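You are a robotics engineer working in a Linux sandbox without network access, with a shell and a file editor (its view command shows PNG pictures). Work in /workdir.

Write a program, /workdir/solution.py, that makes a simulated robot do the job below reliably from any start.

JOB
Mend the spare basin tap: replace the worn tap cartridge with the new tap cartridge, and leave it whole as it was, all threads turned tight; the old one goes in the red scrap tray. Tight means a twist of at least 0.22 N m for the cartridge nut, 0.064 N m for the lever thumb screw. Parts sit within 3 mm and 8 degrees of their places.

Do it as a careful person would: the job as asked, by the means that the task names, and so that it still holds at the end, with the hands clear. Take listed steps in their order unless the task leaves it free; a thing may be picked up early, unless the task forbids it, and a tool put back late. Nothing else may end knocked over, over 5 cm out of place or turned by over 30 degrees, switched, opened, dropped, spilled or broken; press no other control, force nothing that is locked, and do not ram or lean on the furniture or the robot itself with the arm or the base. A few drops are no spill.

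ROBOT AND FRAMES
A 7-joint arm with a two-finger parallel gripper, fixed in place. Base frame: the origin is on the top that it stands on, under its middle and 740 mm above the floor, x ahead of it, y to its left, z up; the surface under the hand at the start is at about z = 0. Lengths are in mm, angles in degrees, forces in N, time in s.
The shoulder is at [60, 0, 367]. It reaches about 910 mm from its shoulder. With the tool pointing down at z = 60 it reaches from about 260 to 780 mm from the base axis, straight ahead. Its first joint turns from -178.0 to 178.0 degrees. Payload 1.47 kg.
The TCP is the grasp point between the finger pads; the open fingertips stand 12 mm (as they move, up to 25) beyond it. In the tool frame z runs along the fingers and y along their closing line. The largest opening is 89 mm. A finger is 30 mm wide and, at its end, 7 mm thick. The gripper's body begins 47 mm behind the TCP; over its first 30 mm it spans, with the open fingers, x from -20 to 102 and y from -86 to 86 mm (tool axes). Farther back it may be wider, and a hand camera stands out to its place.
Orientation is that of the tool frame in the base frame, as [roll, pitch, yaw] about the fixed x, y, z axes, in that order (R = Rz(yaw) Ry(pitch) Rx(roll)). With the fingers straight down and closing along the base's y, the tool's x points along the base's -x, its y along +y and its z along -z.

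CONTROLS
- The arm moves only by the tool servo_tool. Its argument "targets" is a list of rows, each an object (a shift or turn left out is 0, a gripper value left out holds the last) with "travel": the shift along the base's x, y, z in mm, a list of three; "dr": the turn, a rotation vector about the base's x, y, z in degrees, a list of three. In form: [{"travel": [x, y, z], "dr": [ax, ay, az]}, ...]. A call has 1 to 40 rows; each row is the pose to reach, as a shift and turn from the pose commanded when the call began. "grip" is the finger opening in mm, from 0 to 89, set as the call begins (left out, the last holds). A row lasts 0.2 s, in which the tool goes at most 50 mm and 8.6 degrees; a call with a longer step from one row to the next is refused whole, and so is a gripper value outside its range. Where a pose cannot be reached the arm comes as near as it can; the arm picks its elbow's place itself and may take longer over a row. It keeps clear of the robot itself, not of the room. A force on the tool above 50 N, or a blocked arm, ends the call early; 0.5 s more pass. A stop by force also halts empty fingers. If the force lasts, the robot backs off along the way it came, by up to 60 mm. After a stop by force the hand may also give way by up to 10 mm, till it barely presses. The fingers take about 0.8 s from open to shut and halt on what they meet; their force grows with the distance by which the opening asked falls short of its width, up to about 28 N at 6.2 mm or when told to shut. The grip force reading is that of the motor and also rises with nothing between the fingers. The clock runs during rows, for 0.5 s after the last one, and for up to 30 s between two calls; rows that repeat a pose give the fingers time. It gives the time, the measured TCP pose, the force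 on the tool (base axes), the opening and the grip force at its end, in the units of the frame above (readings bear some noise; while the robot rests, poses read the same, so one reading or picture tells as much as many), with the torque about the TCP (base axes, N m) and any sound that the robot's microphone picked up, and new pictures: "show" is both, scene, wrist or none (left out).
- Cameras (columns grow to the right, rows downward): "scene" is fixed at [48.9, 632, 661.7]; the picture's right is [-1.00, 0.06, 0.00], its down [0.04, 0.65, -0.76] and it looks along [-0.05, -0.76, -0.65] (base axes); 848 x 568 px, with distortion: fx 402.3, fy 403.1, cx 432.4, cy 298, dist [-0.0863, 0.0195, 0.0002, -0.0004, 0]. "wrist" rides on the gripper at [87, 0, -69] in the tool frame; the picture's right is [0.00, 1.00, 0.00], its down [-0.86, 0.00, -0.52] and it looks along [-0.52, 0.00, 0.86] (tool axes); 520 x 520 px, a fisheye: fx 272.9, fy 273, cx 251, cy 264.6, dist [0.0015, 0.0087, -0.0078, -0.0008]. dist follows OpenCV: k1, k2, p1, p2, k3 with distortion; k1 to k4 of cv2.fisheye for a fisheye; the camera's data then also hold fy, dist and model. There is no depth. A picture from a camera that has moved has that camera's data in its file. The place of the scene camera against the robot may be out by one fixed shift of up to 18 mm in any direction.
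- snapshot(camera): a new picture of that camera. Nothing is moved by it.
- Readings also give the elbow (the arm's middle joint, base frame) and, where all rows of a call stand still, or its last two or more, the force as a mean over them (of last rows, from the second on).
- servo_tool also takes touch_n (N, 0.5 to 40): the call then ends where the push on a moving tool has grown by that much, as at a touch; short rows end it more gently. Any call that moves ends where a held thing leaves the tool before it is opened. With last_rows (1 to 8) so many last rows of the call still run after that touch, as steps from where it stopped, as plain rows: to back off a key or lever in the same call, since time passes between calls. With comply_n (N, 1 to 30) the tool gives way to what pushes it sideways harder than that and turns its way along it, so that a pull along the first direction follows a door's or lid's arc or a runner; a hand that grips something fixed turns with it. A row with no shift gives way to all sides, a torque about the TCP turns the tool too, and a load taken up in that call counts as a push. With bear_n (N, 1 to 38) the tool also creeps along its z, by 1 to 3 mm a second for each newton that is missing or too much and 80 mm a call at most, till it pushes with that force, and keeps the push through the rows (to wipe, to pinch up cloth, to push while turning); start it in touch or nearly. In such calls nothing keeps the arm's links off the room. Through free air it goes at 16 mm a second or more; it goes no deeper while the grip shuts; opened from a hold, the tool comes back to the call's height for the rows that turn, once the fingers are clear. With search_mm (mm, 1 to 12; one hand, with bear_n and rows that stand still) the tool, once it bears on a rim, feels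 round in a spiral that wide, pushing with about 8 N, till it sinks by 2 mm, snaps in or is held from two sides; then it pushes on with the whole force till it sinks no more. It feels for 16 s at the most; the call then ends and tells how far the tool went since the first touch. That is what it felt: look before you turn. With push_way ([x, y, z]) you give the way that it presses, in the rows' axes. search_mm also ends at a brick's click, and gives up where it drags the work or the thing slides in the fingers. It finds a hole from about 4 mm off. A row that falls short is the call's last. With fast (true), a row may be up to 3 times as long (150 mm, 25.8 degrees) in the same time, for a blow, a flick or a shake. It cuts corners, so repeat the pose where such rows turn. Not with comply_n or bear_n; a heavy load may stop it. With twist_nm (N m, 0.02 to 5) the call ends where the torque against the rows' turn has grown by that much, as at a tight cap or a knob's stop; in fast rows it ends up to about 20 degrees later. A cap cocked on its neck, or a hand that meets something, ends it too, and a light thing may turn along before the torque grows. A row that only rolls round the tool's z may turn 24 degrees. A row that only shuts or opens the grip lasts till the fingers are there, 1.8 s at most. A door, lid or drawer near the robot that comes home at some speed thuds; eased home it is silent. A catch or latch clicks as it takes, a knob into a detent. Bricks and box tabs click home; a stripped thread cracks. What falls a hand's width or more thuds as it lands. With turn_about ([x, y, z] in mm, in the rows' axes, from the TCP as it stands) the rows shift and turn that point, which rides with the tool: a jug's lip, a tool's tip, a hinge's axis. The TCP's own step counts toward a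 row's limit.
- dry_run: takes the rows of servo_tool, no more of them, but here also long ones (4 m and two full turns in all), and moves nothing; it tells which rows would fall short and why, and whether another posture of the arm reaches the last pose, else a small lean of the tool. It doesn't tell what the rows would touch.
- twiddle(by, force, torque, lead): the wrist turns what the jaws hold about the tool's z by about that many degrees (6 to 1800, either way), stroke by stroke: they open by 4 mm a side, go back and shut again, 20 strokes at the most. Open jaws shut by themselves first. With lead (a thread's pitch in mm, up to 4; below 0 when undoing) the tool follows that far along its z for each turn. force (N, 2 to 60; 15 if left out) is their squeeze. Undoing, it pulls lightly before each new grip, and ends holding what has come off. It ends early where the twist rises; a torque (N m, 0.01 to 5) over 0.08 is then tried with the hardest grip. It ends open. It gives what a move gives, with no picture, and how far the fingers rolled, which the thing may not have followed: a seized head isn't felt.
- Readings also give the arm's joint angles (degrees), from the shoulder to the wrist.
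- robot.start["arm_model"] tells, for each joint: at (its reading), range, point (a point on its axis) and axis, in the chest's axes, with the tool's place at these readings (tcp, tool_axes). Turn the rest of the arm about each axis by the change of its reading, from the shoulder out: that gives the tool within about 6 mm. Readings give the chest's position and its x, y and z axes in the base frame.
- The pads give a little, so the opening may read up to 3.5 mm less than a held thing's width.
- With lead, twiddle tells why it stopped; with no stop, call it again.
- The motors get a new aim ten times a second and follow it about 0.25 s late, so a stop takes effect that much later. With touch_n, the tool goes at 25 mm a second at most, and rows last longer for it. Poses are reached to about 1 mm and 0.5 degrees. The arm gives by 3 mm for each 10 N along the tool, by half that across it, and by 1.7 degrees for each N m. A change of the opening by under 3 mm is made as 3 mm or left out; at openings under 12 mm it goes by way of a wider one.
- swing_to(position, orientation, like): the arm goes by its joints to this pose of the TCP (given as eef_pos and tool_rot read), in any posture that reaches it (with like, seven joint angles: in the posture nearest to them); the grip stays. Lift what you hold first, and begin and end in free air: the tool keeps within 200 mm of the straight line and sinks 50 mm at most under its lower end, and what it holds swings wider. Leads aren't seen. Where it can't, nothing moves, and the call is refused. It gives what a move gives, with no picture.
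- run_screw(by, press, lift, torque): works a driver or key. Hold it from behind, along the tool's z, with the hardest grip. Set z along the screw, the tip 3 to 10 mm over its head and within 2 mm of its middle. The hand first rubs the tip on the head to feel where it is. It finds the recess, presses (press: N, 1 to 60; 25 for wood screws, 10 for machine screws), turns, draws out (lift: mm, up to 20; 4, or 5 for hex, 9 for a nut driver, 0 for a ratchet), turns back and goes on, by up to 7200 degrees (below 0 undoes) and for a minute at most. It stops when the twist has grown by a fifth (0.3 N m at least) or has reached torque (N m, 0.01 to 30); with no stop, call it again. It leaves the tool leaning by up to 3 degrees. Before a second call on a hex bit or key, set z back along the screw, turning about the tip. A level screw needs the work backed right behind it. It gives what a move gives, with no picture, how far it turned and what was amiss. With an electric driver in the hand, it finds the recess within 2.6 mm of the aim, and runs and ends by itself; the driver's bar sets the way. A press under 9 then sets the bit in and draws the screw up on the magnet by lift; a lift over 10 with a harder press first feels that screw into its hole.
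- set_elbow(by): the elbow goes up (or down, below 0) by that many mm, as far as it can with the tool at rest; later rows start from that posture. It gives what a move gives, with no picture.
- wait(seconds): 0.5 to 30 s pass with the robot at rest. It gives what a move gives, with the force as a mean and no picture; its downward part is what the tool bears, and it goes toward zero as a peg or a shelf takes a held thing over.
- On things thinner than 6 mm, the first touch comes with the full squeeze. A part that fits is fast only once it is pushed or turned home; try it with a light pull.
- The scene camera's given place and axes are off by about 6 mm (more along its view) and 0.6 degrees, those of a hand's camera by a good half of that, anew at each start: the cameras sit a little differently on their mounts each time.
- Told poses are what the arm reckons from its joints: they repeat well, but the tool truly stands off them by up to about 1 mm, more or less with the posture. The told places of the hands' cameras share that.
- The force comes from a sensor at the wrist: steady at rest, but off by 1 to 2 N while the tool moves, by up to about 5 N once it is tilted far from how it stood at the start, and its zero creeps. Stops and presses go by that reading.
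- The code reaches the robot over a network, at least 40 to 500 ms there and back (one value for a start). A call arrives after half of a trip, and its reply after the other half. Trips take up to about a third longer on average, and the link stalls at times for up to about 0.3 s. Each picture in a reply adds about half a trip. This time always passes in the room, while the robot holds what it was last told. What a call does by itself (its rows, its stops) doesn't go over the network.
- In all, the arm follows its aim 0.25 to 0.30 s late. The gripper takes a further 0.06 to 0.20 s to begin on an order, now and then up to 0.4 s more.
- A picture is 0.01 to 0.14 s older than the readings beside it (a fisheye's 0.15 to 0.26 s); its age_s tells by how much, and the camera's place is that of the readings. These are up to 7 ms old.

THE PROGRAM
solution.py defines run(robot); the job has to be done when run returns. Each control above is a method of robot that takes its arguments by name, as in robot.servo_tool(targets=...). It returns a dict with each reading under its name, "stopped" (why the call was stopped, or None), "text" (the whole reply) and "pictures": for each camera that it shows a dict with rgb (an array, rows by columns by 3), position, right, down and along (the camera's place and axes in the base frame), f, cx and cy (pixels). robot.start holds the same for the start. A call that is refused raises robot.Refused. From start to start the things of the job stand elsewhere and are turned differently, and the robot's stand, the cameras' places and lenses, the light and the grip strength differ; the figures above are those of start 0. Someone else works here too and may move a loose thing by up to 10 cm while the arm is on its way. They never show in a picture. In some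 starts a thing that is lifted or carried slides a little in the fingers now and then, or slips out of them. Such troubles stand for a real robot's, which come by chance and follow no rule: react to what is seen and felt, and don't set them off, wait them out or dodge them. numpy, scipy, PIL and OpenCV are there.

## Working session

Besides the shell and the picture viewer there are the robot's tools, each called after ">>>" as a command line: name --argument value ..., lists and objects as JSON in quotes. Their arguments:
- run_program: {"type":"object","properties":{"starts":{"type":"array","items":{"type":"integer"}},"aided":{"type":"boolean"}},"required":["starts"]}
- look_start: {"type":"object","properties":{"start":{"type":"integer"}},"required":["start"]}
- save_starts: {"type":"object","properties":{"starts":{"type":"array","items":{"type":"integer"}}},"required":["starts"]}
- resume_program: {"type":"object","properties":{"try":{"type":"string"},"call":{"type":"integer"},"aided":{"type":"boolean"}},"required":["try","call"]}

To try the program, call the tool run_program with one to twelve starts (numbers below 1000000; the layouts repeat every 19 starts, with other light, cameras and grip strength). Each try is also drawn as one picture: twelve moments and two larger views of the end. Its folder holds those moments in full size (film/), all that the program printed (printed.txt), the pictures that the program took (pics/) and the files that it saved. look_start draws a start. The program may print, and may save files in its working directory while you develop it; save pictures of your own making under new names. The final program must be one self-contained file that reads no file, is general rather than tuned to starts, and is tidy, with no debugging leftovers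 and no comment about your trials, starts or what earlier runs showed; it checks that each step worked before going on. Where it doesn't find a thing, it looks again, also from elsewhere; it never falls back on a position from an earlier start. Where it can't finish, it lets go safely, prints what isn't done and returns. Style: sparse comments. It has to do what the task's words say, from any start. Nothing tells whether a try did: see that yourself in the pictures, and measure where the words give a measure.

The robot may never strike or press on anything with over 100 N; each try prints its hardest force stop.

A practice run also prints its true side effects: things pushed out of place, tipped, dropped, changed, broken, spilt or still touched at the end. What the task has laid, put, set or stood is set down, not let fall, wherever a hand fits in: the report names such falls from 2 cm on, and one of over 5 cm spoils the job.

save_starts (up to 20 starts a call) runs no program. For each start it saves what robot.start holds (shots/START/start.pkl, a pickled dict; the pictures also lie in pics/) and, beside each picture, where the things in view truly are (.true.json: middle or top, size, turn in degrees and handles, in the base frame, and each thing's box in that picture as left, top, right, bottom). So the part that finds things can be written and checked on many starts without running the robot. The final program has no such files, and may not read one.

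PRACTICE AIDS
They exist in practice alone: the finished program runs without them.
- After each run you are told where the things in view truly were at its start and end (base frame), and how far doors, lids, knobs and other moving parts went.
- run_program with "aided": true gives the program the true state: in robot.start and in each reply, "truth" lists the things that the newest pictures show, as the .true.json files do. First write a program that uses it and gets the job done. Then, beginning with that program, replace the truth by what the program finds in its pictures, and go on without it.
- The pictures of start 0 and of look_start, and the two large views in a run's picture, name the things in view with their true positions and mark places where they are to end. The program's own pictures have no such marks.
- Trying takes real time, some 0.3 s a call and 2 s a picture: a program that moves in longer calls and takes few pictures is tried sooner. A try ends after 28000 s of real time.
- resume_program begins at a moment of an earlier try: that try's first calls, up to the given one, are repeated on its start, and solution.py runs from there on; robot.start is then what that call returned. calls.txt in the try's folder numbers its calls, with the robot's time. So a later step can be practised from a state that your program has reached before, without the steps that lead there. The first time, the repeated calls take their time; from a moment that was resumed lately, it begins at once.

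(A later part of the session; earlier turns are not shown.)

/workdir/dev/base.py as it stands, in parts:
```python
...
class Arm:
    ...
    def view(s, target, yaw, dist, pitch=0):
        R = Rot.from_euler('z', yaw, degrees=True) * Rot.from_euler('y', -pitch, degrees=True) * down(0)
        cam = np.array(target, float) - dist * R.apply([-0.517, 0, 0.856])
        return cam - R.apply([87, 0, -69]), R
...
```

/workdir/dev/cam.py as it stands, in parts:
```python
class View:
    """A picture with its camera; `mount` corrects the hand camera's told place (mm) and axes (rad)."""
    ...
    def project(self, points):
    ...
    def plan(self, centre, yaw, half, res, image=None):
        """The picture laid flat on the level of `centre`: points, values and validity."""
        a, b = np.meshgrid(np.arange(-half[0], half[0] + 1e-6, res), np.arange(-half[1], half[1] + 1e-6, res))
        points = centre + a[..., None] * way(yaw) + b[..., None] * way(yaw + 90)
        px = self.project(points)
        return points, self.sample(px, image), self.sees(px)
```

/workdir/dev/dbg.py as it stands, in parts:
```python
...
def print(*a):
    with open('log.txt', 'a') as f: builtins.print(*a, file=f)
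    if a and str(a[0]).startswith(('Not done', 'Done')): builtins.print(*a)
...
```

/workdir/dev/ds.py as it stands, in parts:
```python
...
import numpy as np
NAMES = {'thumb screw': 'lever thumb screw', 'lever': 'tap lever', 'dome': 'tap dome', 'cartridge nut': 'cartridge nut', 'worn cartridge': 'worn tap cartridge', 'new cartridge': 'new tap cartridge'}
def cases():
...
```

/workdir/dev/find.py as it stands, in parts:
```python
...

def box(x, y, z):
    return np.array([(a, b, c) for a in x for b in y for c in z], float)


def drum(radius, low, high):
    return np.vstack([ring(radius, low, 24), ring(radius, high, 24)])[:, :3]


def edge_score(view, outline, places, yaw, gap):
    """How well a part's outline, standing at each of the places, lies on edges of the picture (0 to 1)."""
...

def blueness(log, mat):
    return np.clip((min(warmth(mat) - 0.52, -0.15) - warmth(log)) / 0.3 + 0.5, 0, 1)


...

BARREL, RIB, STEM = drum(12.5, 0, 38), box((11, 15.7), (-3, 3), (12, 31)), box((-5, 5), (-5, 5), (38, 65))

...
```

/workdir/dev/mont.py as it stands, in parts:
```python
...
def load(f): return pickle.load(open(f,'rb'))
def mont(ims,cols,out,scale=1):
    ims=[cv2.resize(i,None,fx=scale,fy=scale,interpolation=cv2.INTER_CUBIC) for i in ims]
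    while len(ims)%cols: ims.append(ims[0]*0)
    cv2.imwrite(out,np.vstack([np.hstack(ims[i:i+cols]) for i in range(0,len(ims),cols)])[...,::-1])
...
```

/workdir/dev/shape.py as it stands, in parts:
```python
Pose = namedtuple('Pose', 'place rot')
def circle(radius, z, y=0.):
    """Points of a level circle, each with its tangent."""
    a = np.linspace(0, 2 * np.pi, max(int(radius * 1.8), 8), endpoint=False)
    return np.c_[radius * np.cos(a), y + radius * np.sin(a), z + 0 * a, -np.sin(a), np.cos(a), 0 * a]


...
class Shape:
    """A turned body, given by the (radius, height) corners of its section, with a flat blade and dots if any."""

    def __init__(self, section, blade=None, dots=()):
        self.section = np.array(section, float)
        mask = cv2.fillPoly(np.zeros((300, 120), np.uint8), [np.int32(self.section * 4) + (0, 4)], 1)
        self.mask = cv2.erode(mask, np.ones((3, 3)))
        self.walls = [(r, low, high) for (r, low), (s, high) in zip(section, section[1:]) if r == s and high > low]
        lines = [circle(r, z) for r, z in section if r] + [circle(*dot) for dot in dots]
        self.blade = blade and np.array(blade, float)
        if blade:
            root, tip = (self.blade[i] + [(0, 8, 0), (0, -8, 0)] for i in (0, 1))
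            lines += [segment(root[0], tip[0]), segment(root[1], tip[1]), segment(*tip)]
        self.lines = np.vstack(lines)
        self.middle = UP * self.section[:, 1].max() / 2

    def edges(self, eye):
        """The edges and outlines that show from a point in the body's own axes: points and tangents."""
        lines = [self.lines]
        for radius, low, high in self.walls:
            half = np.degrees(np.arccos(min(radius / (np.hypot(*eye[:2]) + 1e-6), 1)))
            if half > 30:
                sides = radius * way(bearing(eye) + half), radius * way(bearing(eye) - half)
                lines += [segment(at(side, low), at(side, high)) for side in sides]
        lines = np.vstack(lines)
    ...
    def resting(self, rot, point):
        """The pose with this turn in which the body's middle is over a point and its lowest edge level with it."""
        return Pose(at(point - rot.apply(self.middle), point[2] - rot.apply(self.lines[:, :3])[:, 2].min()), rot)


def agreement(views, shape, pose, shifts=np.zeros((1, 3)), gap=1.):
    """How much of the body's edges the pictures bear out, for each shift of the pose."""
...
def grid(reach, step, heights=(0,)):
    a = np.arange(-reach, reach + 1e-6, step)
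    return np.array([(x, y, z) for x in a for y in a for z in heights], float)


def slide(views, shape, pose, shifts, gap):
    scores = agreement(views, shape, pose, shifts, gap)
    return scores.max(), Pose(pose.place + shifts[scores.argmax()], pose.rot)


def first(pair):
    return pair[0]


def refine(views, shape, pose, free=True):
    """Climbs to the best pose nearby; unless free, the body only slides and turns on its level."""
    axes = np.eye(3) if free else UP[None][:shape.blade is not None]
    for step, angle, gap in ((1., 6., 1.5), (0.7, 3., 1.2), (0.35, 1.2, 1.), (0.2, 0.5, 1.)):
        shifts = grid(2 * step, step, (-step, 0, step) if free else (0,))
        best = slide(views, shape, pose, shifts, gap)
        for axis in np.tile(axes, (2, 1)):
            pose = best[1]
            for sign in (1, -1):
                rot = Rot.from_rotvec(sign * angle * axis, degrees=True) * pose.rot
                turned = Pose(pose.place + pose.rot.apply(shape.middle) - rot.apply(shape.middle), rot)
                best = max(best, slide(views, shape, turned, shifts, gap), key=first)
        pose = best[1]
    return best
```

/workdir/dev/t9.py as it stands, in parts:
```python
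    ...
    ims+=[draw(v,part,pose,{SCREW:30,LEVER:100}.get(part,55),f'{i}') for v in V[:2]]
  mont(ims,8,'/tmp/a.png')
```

```bash
cd /workdir; cat > dev/motion.py <<'E'
"""Replaces the cartridge of the spare basin tap. Lengths are in mm, angles in degrees."""
from collections import namedtuple
from dataclasses import dataclass

import cv2
import numpy as np
from scipy.ndimage import gaussian_filter1d
from scipy.optimize import least_squares, minimize
from scipy.spatial.transform import Rotation as Rot

UP = np.array([0., 0., 1.])
DOWN = Rot.from_euler('xyz', [180, 0, 180], degrees=True)


class Trouble(Exception):
    pass


def wrap(a, period=360.):
    return (a + period / 2) % period - period / 2


def way(deg):
    return np.array([np.cos(np.radians(deg)), np.sin(np.radians(deg)), 0.])


def bearing(v):
    return float(np.degrees(np.arctan2(v[1], v[0])))


def unit(v):
    return v / (np.linalg.norm(v, axis=-1, keepdims=True) + 1e-9)


def apart(a, b):
    return np.linalg.norm((a - b)[..., :2], axis=-1)


def at(p, z):
    return np.array([p[0], p[1], z], float)


def turn(deg):
    return Rot.from_euler('z', deg, degrees=True)


def tilt(rot):
    return np.degrees(np.arccos(np.clip(rot.apply(UP)[2], -1, 1)))


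def first(pair):
    return pair[0]


def attitude(yaw, lean):
    """Yaw is the way that the hand's camera looks; a lean about the closing line raises the camera."""
    return turn(yaw) * Rot.from_euler('y', lean, degrees=True) * DOWN


def heading(yaw, place):
    """The same yaw, unwrapped so that the last joint stays in its range at that place."""
    middle = bearing(place) - 180
    return middle + wrap(yaw - middle)


def strain(yaw, place):
    return max(abs(wrap(yaw + 180 - bearing(place))) - 140, 0)


def within_reach(place, z):
    radius = np.hypot(*place[:2])
    return at(place * np.clip(radius, 310, 745 - 0.4 * (z - 220)) / radius, z)


class Hand:
    """Moves the tool to absolute poses, keeping track of the pose last commanded."""

    def __init__(self, robot):
        self.robot, self.last = robot, robot.start
        self.lean = self.rise = self.load = 0.
        self.sync()

    pos = property(lambda self: np.array(self.last['eef_pos'], float) - self.rise * UP)
    opening = property(lambda self: self.last['opening'])
    twist = property(lambda self: self.last['moment'][2])

    def sync(self):
        rot = Rot.from_euler('xyz', self.last['tool_rot'], degrees=True)
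        q = (rot * DOWN.inv()).as_quat()
        guess = bearing(self.pos) - 180 - self.last['joint angles'][6]
        self.p, self.yaw = self.pos, guess + wrap(2 * np.degrees(np.arctan2(q[2], q[3])) - guess)
        self.slant = turn(-self.yaw) * rot

    def do(self, name, **args):
        """Makes a call and tells whether it ran to its end."""
        self.last = getattr(self.robot, name)(**args)
        self.sync()
        stopped = self.last['stopped'] or ''
        if self.load and (self.opening < self.load - 4 or 'left the tool' in stopped):
            self.load = 0.
            raise Trouble('it slipped out of the fingers')
        return not stopped and 'out of reach' not in self.last['text']

    def path(self, p, yaw, lean, count):
        tip = (attitude(0, lean) * self.slant.inv()).as_rotvec()
        return [(self.p + f * (p - self.p), self.yaw + f * (yaw - self.yaw), Rot.from_rotvec(f * tip) * self.slant)
                for f in np.arange(1, count + 1) / count]

    def rows(self, poses):
        back = (turn(self.yaw) * self.slant).inv()
        return [{'travel': (p - self.p).tolist(), 'dr': (turn(yaw) * slant * back).as_rotvec(degrees=True).tolist()}
                for p, yaw, slant in poses]

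    def move(self, p=None, yaw=None, lean=None, step=40., spin=8., hold=1, **args):
        p = self.p if p is None else p
        yaw = self.yaw if yaw is None else yaw
        self.lean = self.lean if lean is None else lean
        angle = abs(yaw - self.yaw) + np.degrees((attitude(0, self.lean) * self.slant.inv()).magnitude())
        count = int(np.ceil(max(np.linalg.norm(p - self.p) / step, angle / spin, 1)))
        poses, chunk = self.path(p, yaw, self.lean, count), min(40 - hold, int(160 * count / max(angle, 1)))
        while poses:
            now, poses = poses[:chunk], poses[chunk:]
            if not self.do('servo_tool', targets=self.rows(now + now[-1:] * (0 if poses else hold)), **args):
                return False
            self.p, self.yaw, self.slant = now[-1]
        return True

    def reaches(self, p, yaw, lean):
        poses = self.path(at(p, self.p[2]), heading(yaw, p), lean, 8)
        try:
            reply = self.robot.dry_run(targets=self.rows(poses + [(p, *poses[-1][1:])]))
        except self.robot.Refused:
            return False
        return 'short by' not in reply['text']

    def touch(self, z, force=2.5, step=3.):
        """Goes straight down toward z and tells whether it met something."""
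        return not self.move(at(self.p, z), step=step, touch_n=force, hold=0)

    def bear(self, force, turns=(0,) * 6):
        """Pushes along the fingers while giving way sideways."""
        self.do('servo_tool', targets=[{'dr': [0, 0, a]} for a in turns], bear_n=force, comply_n=1.5)

    def clasp(self, width):
        self.move(grip=0, hold=0)
        return abs(self.opening - width) < 4

    def release(self, width):
        self.load = 0.
        self.move(grip=width + 18, hold=0)
E
python3 - <<'E'
s=open('/workdir/dev/shape.py').read()
s=s.replace('''def first(pair):
    return pair[0]


''','')
s=s.replace('''        self.middle = UP * self.section[:, 1].max() / 2
''','''        self.middle = UP * self.section[:, 1].max() / 2
        self.balls = [(UP * (low + high) / 2, np.hypot(r, (high - low) / 2)) for r, low, high in self.walls]
        self.balls += [(p, 11) for p in np.linspace(*self.blade, 5)] if blade else []

    def points(self, pose):
        return pose.place + pose.rot.apply(self.lines[:, :3])

    def centre(self, pose):
        return pose.place + pose.rot.apply(self.middle)
''')
s=s.replace("Pose(pose.place + pose.rot.apply(shape.middle) - rot.apply(shape.middle), rot)","Pose(shape.centre(pose) - rot.apply(shape.middle), rot)")
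s+='''

def quality(views, shape, pose):
    """About 0.4 where the pictures clearly show the body in that pose, and 0.1 or less where they show none."""
    counts = [len(shape.edges(pose.rot.inv().apply(view.origin - pose.place))[0]) for view in views]
    return agreement(views, shape, pose)[0] / np.mean(counts)
'''
open('/workdir/dev/shape.py','w').write(s)
E
cat > dev/parts.py <<'E'


@dataclass(eq=False)
class Part:
    name: str
    shape: Shape
    lies: tuple  # roll and pitch of each way it may come to rest
    width: float  # between the pads
    seat: float  # height of its foot when fitted
    hold: float  # TCP over its foot
    top: float  # over its foot, where the fingertips press on it
    free: float  # over its seat: clear of the tap,
    entered: float  # on its way in,
    rests: float  # and all the way in, but not yet fastened
    pitch: float = 0.
    tight: float = 0.  # N m


ROUND = ((0, 0), (0, 90), (0, 180))
CARTRIDGE = Shape([(0, 0), (12.5, 0), (12.5, 38), (5.8, 38), (5.8, 65), (0, 65)])
SCREW = Part('thumb screw', Shape([(0, 0), (1.8, 0), (1.8, 6), (10.8, 6), (10.8, 19.5), (0, 20)]), ROUND + ((0, 30),),
             width=22, seat=162, hold=33, top=20, free=10, entered=4.8, rests=4.8, pitch=1., tight=0.09)
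LEVER = Part('lever', Shape([(8, 0), (21, 0), (21, 21), (3.5, 21), (3.5, 13), (8, 13)],
                            blade=[(22, 0, 16.5), (83, 0, 28)], dots=[(2.6, 21, 15), (2.6, 21, -15)]),
             ((0, 0), (180, -5), (90, 9), (-90, 9), (0, 88)),
             width=42, seat=147, hold=27, top=21, free=17, entered=8, rests=3)
DOME = Part('dome', Shape([(22.3, 0), (24, 0), (24, 34), (21, 39), (9, 39), (9, 36), (22.3, 36)]), ROUND,
            width=48, seat=107, hold=33, top=39, free=34, entered=13, rests=3.5)
NUT = Part('cartridge nut', Shape([(17.7, 0), (20.5, 0), (20.5, 25), (9, 25), (9, 22), (17.7, 22)]), ROUND,
           width=41, seat=112, hold=29, top=25, free=31, entered=12, rests=5.5, pitch=1.5, tight=0.27)
WORN, NEW = (Part(age + ' cartridge', CARTRIDGE, ROUND[:2], width=10, seat=95, hold=69, top=38, free=28, entered=16,
                  rests=2) for age in ('worn', 'new'))


def attitudes(part, lies):
    for roll, pitch in lies:
        plain = part is not LEVER and pitch % 180 == 0
        for yaw in range(0, 1 if plain else 360, 10 if part is LEVER else 15):
            yield Rot.from_euler('xyz', (roll, pitch, yaw), degrees=True)


def fit_pose(views, part, point, reach, lies=None):
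    """Score and pose of a part that lies within reach of a point on the surface under it."""
    shifts = grid(reach, 2., (-1.,))
    found = sorted((slide(views, part.shape, part.shape.resting(rot, point), shifts, 2.)
                    for rot in attitudes(part, lies or part.lies)), key=first)
    return max((refine(views, part.shape, pose) for _, pose in found[-5:]), key=first)


def changed_spots(before, after, centre, yaw, half):
    """Places on a level where two pictures from one pose differ, each with how much."""
    res = 2.
    (points, old, ok), (_, new, also) = (view.plan(centre, yaw, half, res) for view in (before, after))
    old, new = (log - cv2.GaussianBlur(log, (0, 0), 36 / res) for log in (old, new))
    near = np.ones((3, 3))
    change = np.maximum(new - cv2.dilate(old, near), cv2.erode(old, near) - new).max(-1)
    change = cv2.GaussianBlur(np.clip(change - 0.08, 0, 0.6) * (ok & also), (0, 0), 10 / res)
    peaks = (change == cv2.dilate(change, np.ones((21, 21)))) & (change > 0.02)
    return list(zip(change[peaks], points[peaks]))
E
python3 - <<'E'
s=open('/workdir/dev/old/find.py').read()
keep=s[s.index('def blueness'):]
keep=keep.replace('''BARREL, RIB''','''def box(x, y, z):
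    return np.array([(a, b, c) for a in x for b in y for c in z], float)


def drum(radius, low, high):
    return np.vstack([circle(radius, low), circle(radius, high)])[:, :3]


BARREL, RIB''')
open('/workdir/dev/find.py','w').write('\n\n'+keep)
E
cat > dev/t12.py <<'E'
import sys,glob; sys.path.insert(0,'/workdir/dev')
from t9 import *
from ds import NAMES
def sight(view, part, pose):
    pose = slide([view], part.shape, pose, grid(10, 1.), 1.5)[1]
    return refine([view], part.shape, pose, free=False)[1]
for d in sorted(glob.glob('/workdir/runs/012_start*')):
    out=[]; k=0
    order=[SCREW,LEVER,DOME,NUT,NUT,DOME,LEVER,SCREW]
    for f in sorted(glob.glob(d+'/v*.pkl')):
        D=pickle.load(open(f,'rb'))
        if not D['who'].startswith('sight'): continue
        part=order[k]; k+=1
        t=D['truth'].get(NAMES[part.name])
        if not t or t['centre'][2]>60: continue
        v=View(D['pic'],D['mount']); yaw=D['rot'][2]
        pose=sight(v,part,Pose(at(D['p'],12),turn(yaw)))
        e=turn(-yaw).apply(pose.place-at(D['p'],12))
        s=f"{part.name[-3:]} {e[0]:.1f},{e[1]:.1f} q{quality([v],part.shape,pose):.2f}"
        if part is LEVER: s+=f" y{wrap(bearing(pose.rot.apply([1,0,0]))-t['yaw']+90):.1f}"
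        if part is SCREW: s+=f" t{tilt(fit_pose([v],part,pose.place,10,((0,0),(0,30)))[1].rot):.0f}/{t['tilt']}"
        out.append(s)
    print(d[-2:],' | '.join(out))
for i,c in enumerate(C):
    if c['part']=='thumb screw' and c['kind']=='board':
        out=[]
        for f in c['close']:
            D=pickle.load(open(f,'rb')); v=View(D['pic'],D['mount']); p=at(c['truth']['centre'],12)
            pose=sight(v,SCREW,Pose(p,turn(0)))
            out.append(f"q{quality([v],SCREW.shape,pose):.2f} t{tilt(fit_pose([v],SCREW,pose.place,10,((0,0),(0,30)))[1].rot):.0f}")
        print(i,c['truth']['tilt'],D['p'][2],out)
E
python3 dev/t12.py
```

```text
Traceback (most recent call last):
  File "/workdir/dev/t12.py", line 21, in <module>
    if part is SCREW: s+=f" t{tilt(fit_pose([v],part,pose.place,10,((0,0),(0,30)))[1].rot):.0f}/{t['tilt']}"
                              ~~~~^^^^^^^^^^^^^^^^^^^^^^^^^^^^^^^^^^^^^^^^^^^^^^^^^^^^^^^^
  File "/workdir/dev/t9.py", line 13, in tilt
    def tilt(pose): return np.degrees(np.arccos(np.clip(pose.rot.apply(UP)[2],-1,1)))
                                                        ^^^^^^^^
AttributeError: 'scipy.spatial.transform._rotation.Rotation' object has no attribute 'rot'
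```

```bash
cd /workdir; sed -i '/^def tilt(pose)/d; s/tilt(pose)/tilt(pose.rot)/g' dev/t9.py; python3 dev/t12.py
```

```text
t0 rew 4.2,0.9 q0.37 t5/0 | ver 3.5,0.4 q0.22 y0.3 | ome 5.1,0.6 q0.13 | nut 3.9,1.1 q0.38 | nut 4.5,0.3 q0.38 | ome 5.3,0.6 q0.13 | ver 4.4,0.5 q0.22 y0.0 | rew 4.7,0.7 q0.36 t3/0
10 rew 0.0,1.2 q0.38 t1/0 | ver 1.3,1.1 q0.23 y0.1 | ome 1.4,1.4 q0.14 | nut 0.6,0.8 q0.40 | nut -0.3,0.8 q0.39 | ome 0.5,1.2 q0.12 | ver 0.6,0.4 q0.24 y0.4 | rew -0.5,1.0 q0.38 t2/0
11 rew 2.8,2.0 q0.35 t0/0 | ver 2.4,1.8 q0.20 y-0.1 | ome 2.2,1.3 q0.11
12 rew 2.0,-2.8 q0.37 t2/0 | ver 1.7,-3.0 q0.21 y0.3 | ome 2.9,-3.5 q0.12 | nut 1.0,-2.2 q0.37 | nut 2.4,-2.2 q0.37 | ome 2.0,-3.5 q0.12 | ver 1.7,-2.4 q0.21 y-0.2 | rew 2.0,-2.6 q0.35 t1/0
14 rew 1.6,-1.0 q0.36 t0/0 | ver 1.1,-0.9 q0.21 y0.8 | ome 1.3,-1.3 q0.12 | nut 0.6,-0.8 q0.38 | nut 0.7,-2.1 q0.37 | ome 0.7,-0.7 q0.12 | ver 0.8,-0.8 q0.21 y0.8 | rew 1.4,-0.9 q0.36 t1/0
15 rew 2.9,1.7 q0.39 t2/0 | ome 2.8,0.5 q0.10 | nut 2.4,0.7 q0.39 | nut 2.0,-0.1 q0.40 | ome 2.6,0.2 q0.12
t2 rew 4.6,-0.2 q0.37 t2/0 | ver 2.0,0.6 q0.22 y0.7 | ome 4.2,-0.0 q0.09 | nut 3.2,0.1 q0.39 | nut 3.2,-0.8 q0.39 | ome 3.7,1.0 q0.09 | ver 2.0,0.8 q0.21 y0.2 | rew 4.3,0.2 q0.35 t2/0
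t3 rew 2.9,-0.4 q0.38 t2/0 | ver 4.2,-0.3 q0.22 y0.3 | ome 4.4,-0.1 q0.11 | nut 0.6,0.4 q0.38 | nut 2.4,-0.4 q0.38 | ome 4.7,-0.9 q0.12 | ver 3.3,0.2 q0.21 y0.2 | rew 2.1,-0.2 q0.39 t4/0
t5 rew 1.4,1.4 q0.39 t1/0 | ver 1.4,0.5 q0.22 y0.5 | ome 1.4,1.7 q0.12 | nut 1.2,1.7 q0.38 | nut 1.6,1.4 q0.38 | ome 1.3,1.8 q0.11 | ver 1.0,-0.0 q0.22 y0.6 | rew 1.2,1.2 q0.39 t2/0
t6 rew 0.5,-1.4 q0.36 t1/0 | ver 0.8,-1.8 q0.23 y0.1 | ome 1.8,-1.3 q0.10 | nut -0.6,-1.6 q0.39 | nut -0.8,-8.8 q-0.12
t7 rew 3.0,0.1 q0.38 t2/0 | ver 2.8,1.2 q0.24 y0.1 | ome 3.3,1.0 q0.10 | nut 1.2,0.3 q0.38 | nut 1.7,0.5 q0.38 | ome 2.8,0.3 q0.14 | ver 2.2,1.0 q0.25 y0.2 | rew 3.0,0.7 q0.38 t2/0
t9 rew 2.0,0.4 q0.38 t2/0 | ver 4.8,0.9 q0.17 y0.2 | ome 5.2,0.2 q0.10 | nut 2.7,0.1 q0.35 | nut 3.5,0.2 q0.35 | ome 5.7,0.3 q0.10 | ver 4.0,-0.2 q0.17 y0.0 | rew 2.0,0.3 q0.38 t6/0
1 30 230.6 ['q0.31 t22', 'q0.25 t30', 'q0.20 t24', 'q0.31 t26']
8 180 229.8 ['q0.21 t9', 'q0.33 t14', 'q0.25 t12', 'q0.19 t10']
13 30 230.2 ['q0.33 t28', 'q0.38 t8', 'q0.32 t27', 'q0.27 t10']
23 90 229.4 ['q0.17 t25', 'q0.26 t22', 'q0.20 t27', 'q0.25 t12']
26 90 160.0 ['q0.20 t26', 'q0.13 t27', 'q0.23 t9', 'q0.09 t27']
34 30 230.2 ['q0.31 t18', 'q0.29 t8', 'q0.29 t30', 'q0.39 t7']
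43 30 230.2 ['q0.28 t28', 'q0.31 t29', 'q0.38 t7', 'q0.32 t26']
51 90 230.6 ['q0.19 t24', 'q0.23 t14', 'q0.18 t15', 'q0.23 t7']
59 180 159.8 ['q0.32 t30', 'q0.20 t14', 'q0.29 t15', 'q0.23 t2']
63 30 160.1 ['q0.19 t30', 'q0.19 t28', 'q0.27 t27', 'q0.27 t26']
69 90 158.7 ['q0.14 t22', 'q0.19 t29', 'q0.19 t19', 'q0.20 t15']
```

```bash
cd /workdir; cat > dev/t13.py <<'E'
import sys,glob; sys.path.insert(0,'/workdir/dev')
from t9 import *
def draw2(v,part,pose,half):
    pts,_=part.shape.edges(pose.rot.inv().apply(v.origin-pose.place))
    c=v.project(part.shape.centre(pose))
    im=cv2.resize(cv2.getRectSubPix(np.ascontiguousarray(v.pic['rgb']),(2*half,2*half),tuple(map(float,c))),(400,400),interpolation=cv2.INTER_CUBIC)
    for q in (v.project(pose.place+pose.rot.apply(pts))-c)*200/half+199.5: cv2.circle(im,tuple(np.round(q).astype(int)),1,(0,255,0),-1)
    return im
ims=[]
for d in (0,12,9,5):
    F=[D for D in (pickle.load(open(f,'rb')) for f in sorted(glob.glob(f'/workdir/runs/012_start{d}/v*.pkl'))) if D['who'].startswith('sight')]
    for part,D in ((DOME,F[2]),(LEVER,F[1])):
        v=View(D['pic'],D['mount']); pose=Pose(at(D['p'],12),turn(D['rot'][2]))
        pose = slide([v], part.shape, pose, grid(10, 1.), 1.5)[1]; pose=refine([v], part.shape, pose, free=False)[1]
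        ims.append(draw2(v,part,pose,60 if part is DOME else 110))
mont(ims,4,'/tmp/a.png')
E
python3 dev/t13.py
```

```text
(no output)
```

View /tmp/a.png

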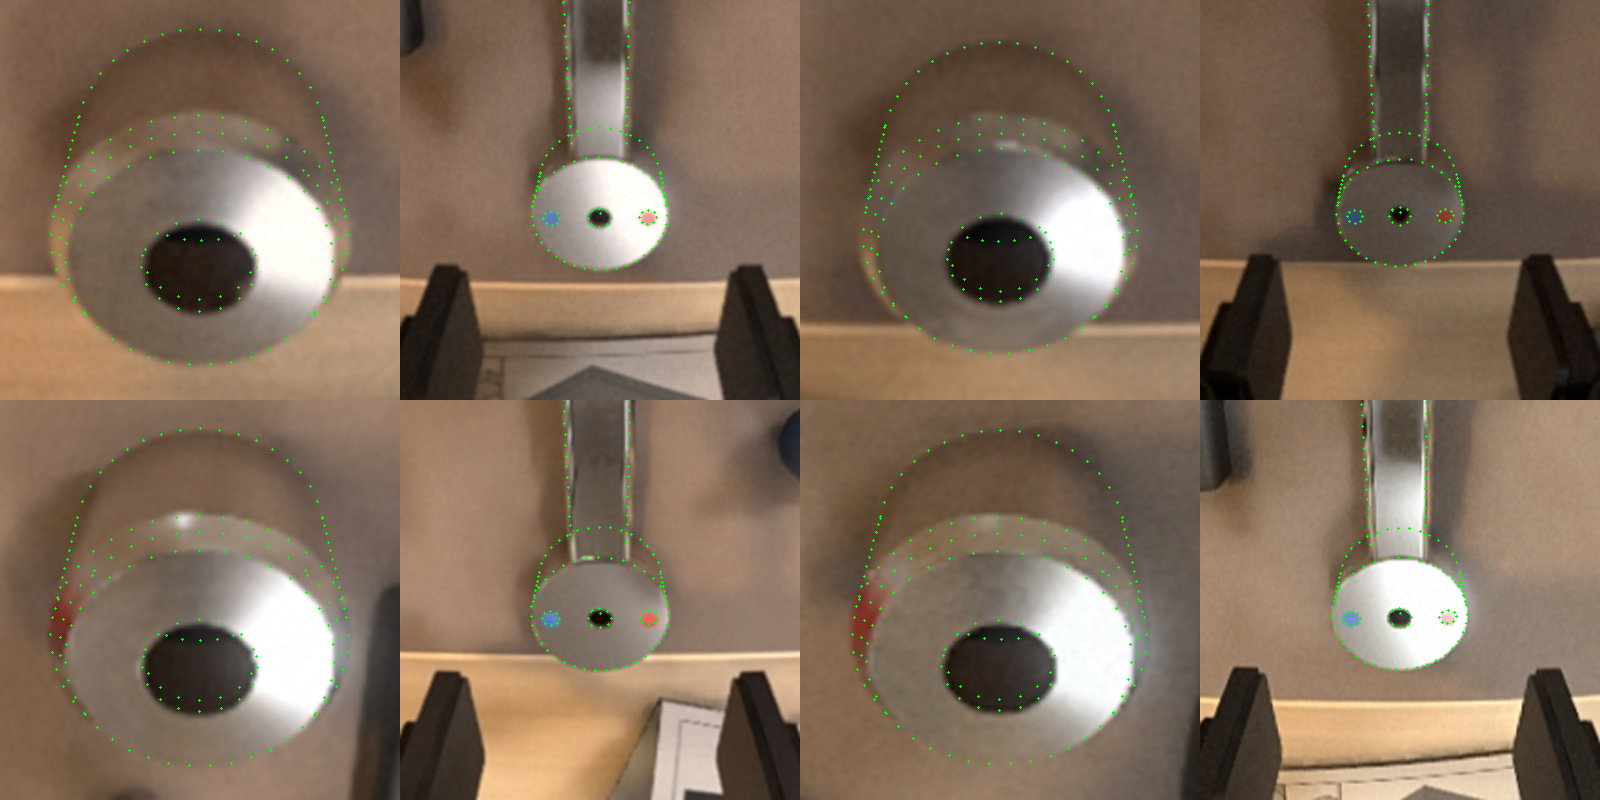

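```bash
cd /workdir; python3 - <<'E'
s=open('/workdir/dev/shape.py').read()
s=s.replace('''    """A turned body, given by the (radius, height) corners of its section, with a flat blade and dots if any."""

    def __init__(self, section, blade=None, dots=()):
        self.section = np.array(section, float)
        mask = cv2.fillPoly(np.zeros((300, 120), np.uint8), [np.int32(self.section * 4) + (0, 4)], 1)
''','''    """A turned body, given by the (radius, height) corners of its outside and how deep it is hollow from below."""

    def __init__(self, section, hollow=0, blade=None, dots=()):
        corners = np.array(section + [(section[-1][0], hollow), (section[0][0], hollow)])
        mask = cv2.fillPoly(np.zeros((300, 120), np.uint8), [np.int32(corners * 4 + (0, 4))], 1)
''').replace("UP * self.section[:, 1].max() / 2","UP * section[-1][1] / 2")
open('/workdir/dev/shape.py','w').write(s)
s=open('/workdir/dev/parts.py').read()
s=s.replace("(3.5, 21), (3.5, 13), (8, 13)],\n                            blade","(3.5, 21)], hollow=13,\n                            blade")
s=s.replace("(9, 39), (9, 36), (22.3, 36)])","(9, 39)], hollow=35)").replace("(9, 25), (9, 22), (17.7, 22)])","(9, 25)], hollow=23)")
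open('/workdir/dev/parts.py','w').write(s)
s=open('/workdir/dev/t12.py').read()
s=s.replace('''s=f"{part.name[-3:]} {e[0]:.1f},{e[1]:.1f} q''','''g=turn(-yaw).apply(pose.place+pose.rot.apply((31.5*(part is LEVER),0,0))-t['centre']); s=f"{part.name[-3:]} {e[0]:.1f},{e[1]:.1f} T{g[0]:.1f},{g[1]:.1f} q''')
s=s[:s.index('for i,c in enumerate(C)')]
s=s.replace('''        if part is SCREW: s+=''','''        if 0: s+=''').replace("        if part is LEVER: s+=","        if 0: s+=").replace("k+=1","k+=1\n        if k>4: break")
open('/workdir/dev/t12.py','w').write(s)
E
python3 dev/t12.py & (python3 dev/t9.py dome; python3 dev/t9.py cartr) > /tmp/o1; wait; cat /tmp/o1
```

```text
t0 rew 4.2,0.9 T2.3,0.9 q0.37 | ver 3.4,0.5 T1.4,0.8 q0.22 | ome 5.2,0.5 T3.9,0.1 q0.17 | nut 4.0,1.0 T2.7,-0.0 q0.37
10 rew 0.0,1.2 T-0.1,1.7 q0.38 | ver 1.0,1.0 T-1.1,1.8 q0.23 | ome 1.6,1.3 T0.3,0.6 q0.19 | nut 0.7,0.7 T0.4,1.0 q0.39
11 rew 2.8,2.0 T2.7,2.5 q0.35 | ver 2.4,1.8 T1.1,2.5 q0.20 | ome 2.3,1.4 T3.3,1.7 q0.15
12 rew 2.0,-2.8 T1.6,-2.8 q0.37 | ver 1.7,-3.0 T0.3,-2.1 q0.22 | ome 3.2,-3.5 T1.9,-3.1 q0.15 | nut 1.2,-2.0 T0.9,-2.5 q0.35
14 rew 1.6,-1.0 T0.6,-1.5 q0.36 | ver 1.1,-0.9 T-0.7,-0.3 q0.22 | ome 1.4,-1.2 T1.3,-1.3 q0.17 | nut 0.6,-0.8 T0.6,-1.8 q0.37
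15 rew 2.9,1.7 T3.7,1.3 q0.39 | ome 2.8,0.5 T3.3,1.1 q0.15 | nut 2.4,0.8 T2.9,0.6 q0.40
t2 rew 4.6,-0.2 T3.1,-0.4 q0.37 | ver 2.0,0.6 T0.9,0.4 q0.22 | ome 4.4,0.1 T2.8,0.4 q0.14 | nut 3.3,0.2 T2.1,0.0 q0.38
t3 rew 2.9,-0.4 T2.5,-0.5 q0.38 | ver 4.2,-0.3 T1.0,0.7 q0.22 | ome 4.3,-0.1 T2.9,-0.2 q0.15 | nut 0.7,0.2 T2.2,-0.1 q0.38
t5 rew 1.4,1.4 T1.8,1.4 q0.39 | ver 1.4,0.5 T-0.1,1.8 q0.22 | ome 1.5,1.8 T1.9,2.1 q0.16 | nut 1.2,1.7 T1.1,1.9 q0.38
t6 rew 0.5,-1.4 T0.6,-1.0 q0.36 | ver 0.8,-1.8 T-1.7,-0.9 q0.23 | ome 1.8,-1.3 T0.7,-0.9 q0.13 | nut -0.5,-1.4 T-0.3,-1.1 q0.38
t7 rew 3.0,0.1 T2.6,1.3 q0.38 | ver 2.8,1.2 T0.8,1.6 q0.25 | ome 3.3,1.0 T2.4,1.2 q0.14 | nut 1.6,0.2 T2.0,1.2 q0.37
t9 rew 2.0,0.4 T3.0,-0.1 q0.38 | ver 4.3,1.0 T1.3,0.1 q0.17 | ome 5.3,0.1 T3.4,0.0 q0.14 | nut 2.9,0.1 T2.5,-0.7 q0.35
3 dome score 19.2 tilt 93/90 [-2.6 -1.  -1.5] 1.4s 
10 dome score 27.9 tilt 179/180 [ 1.5 -1.4 -5.2] 1.3s 
17 dome score 33.6 tilt 177/180 [-1.9 -0.5 -7. ] 1.4s 
29 dome score 9.5 tilt 97/90 [-7.5 -4.8 -4.3] 1.4s 
36 dome score 16.0 tilt 94/91 [ 2.5 -0.2 -3.3] 1.4s 
45 dome score 20.3 tilt 93/90 [-0.2  3.5 -2.4] 1.4s 
62 dome score 31.0 tilt 1/0 [ 1.6 -1.8 -4.7] 1.5s 
65 dome score 32.9 tilt 0/0 [ 0.9  1.4 -6.2] 1.5s 
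72 dome score 31.6 tilt 178/180 [ -0.5  -1.2 -10.7] 1.4s 
4 cartri score 43.0 tilt 178/180 [-1.3  0.3 -1.1] 1.1s 
11 cartri score 40.8 tilt 179/180 [ 0.6 -1.4 -1.1] 1.1s 
19 cartri score 37.7 tilt 177/180 [-2.3  0.3 -1.8] 1.2s 
31 cartri score 36.0 tilt 2/0 [-0.6 -2.  -3. ] 1.2s 
38 cartri score 41.4 tilt 180/180 [ 1.2  0.3 -1.5] 1.2s 
46 cartri score 35.3 tilt 0/0 [ 0.1  1.6 -3.5] 1.2s 
55 cartri score 42.5 tilt 179/180 [-2.4 -1.5 -2. ] 1.1s 
66 cartri score 34.6 tilt 0/0 [ 0.2  1.6 -2.5] 1.2s 
73 cartri score 38.5 tilt 1/0 [-0.8 -0.2 -2.9] 1.2s 
```

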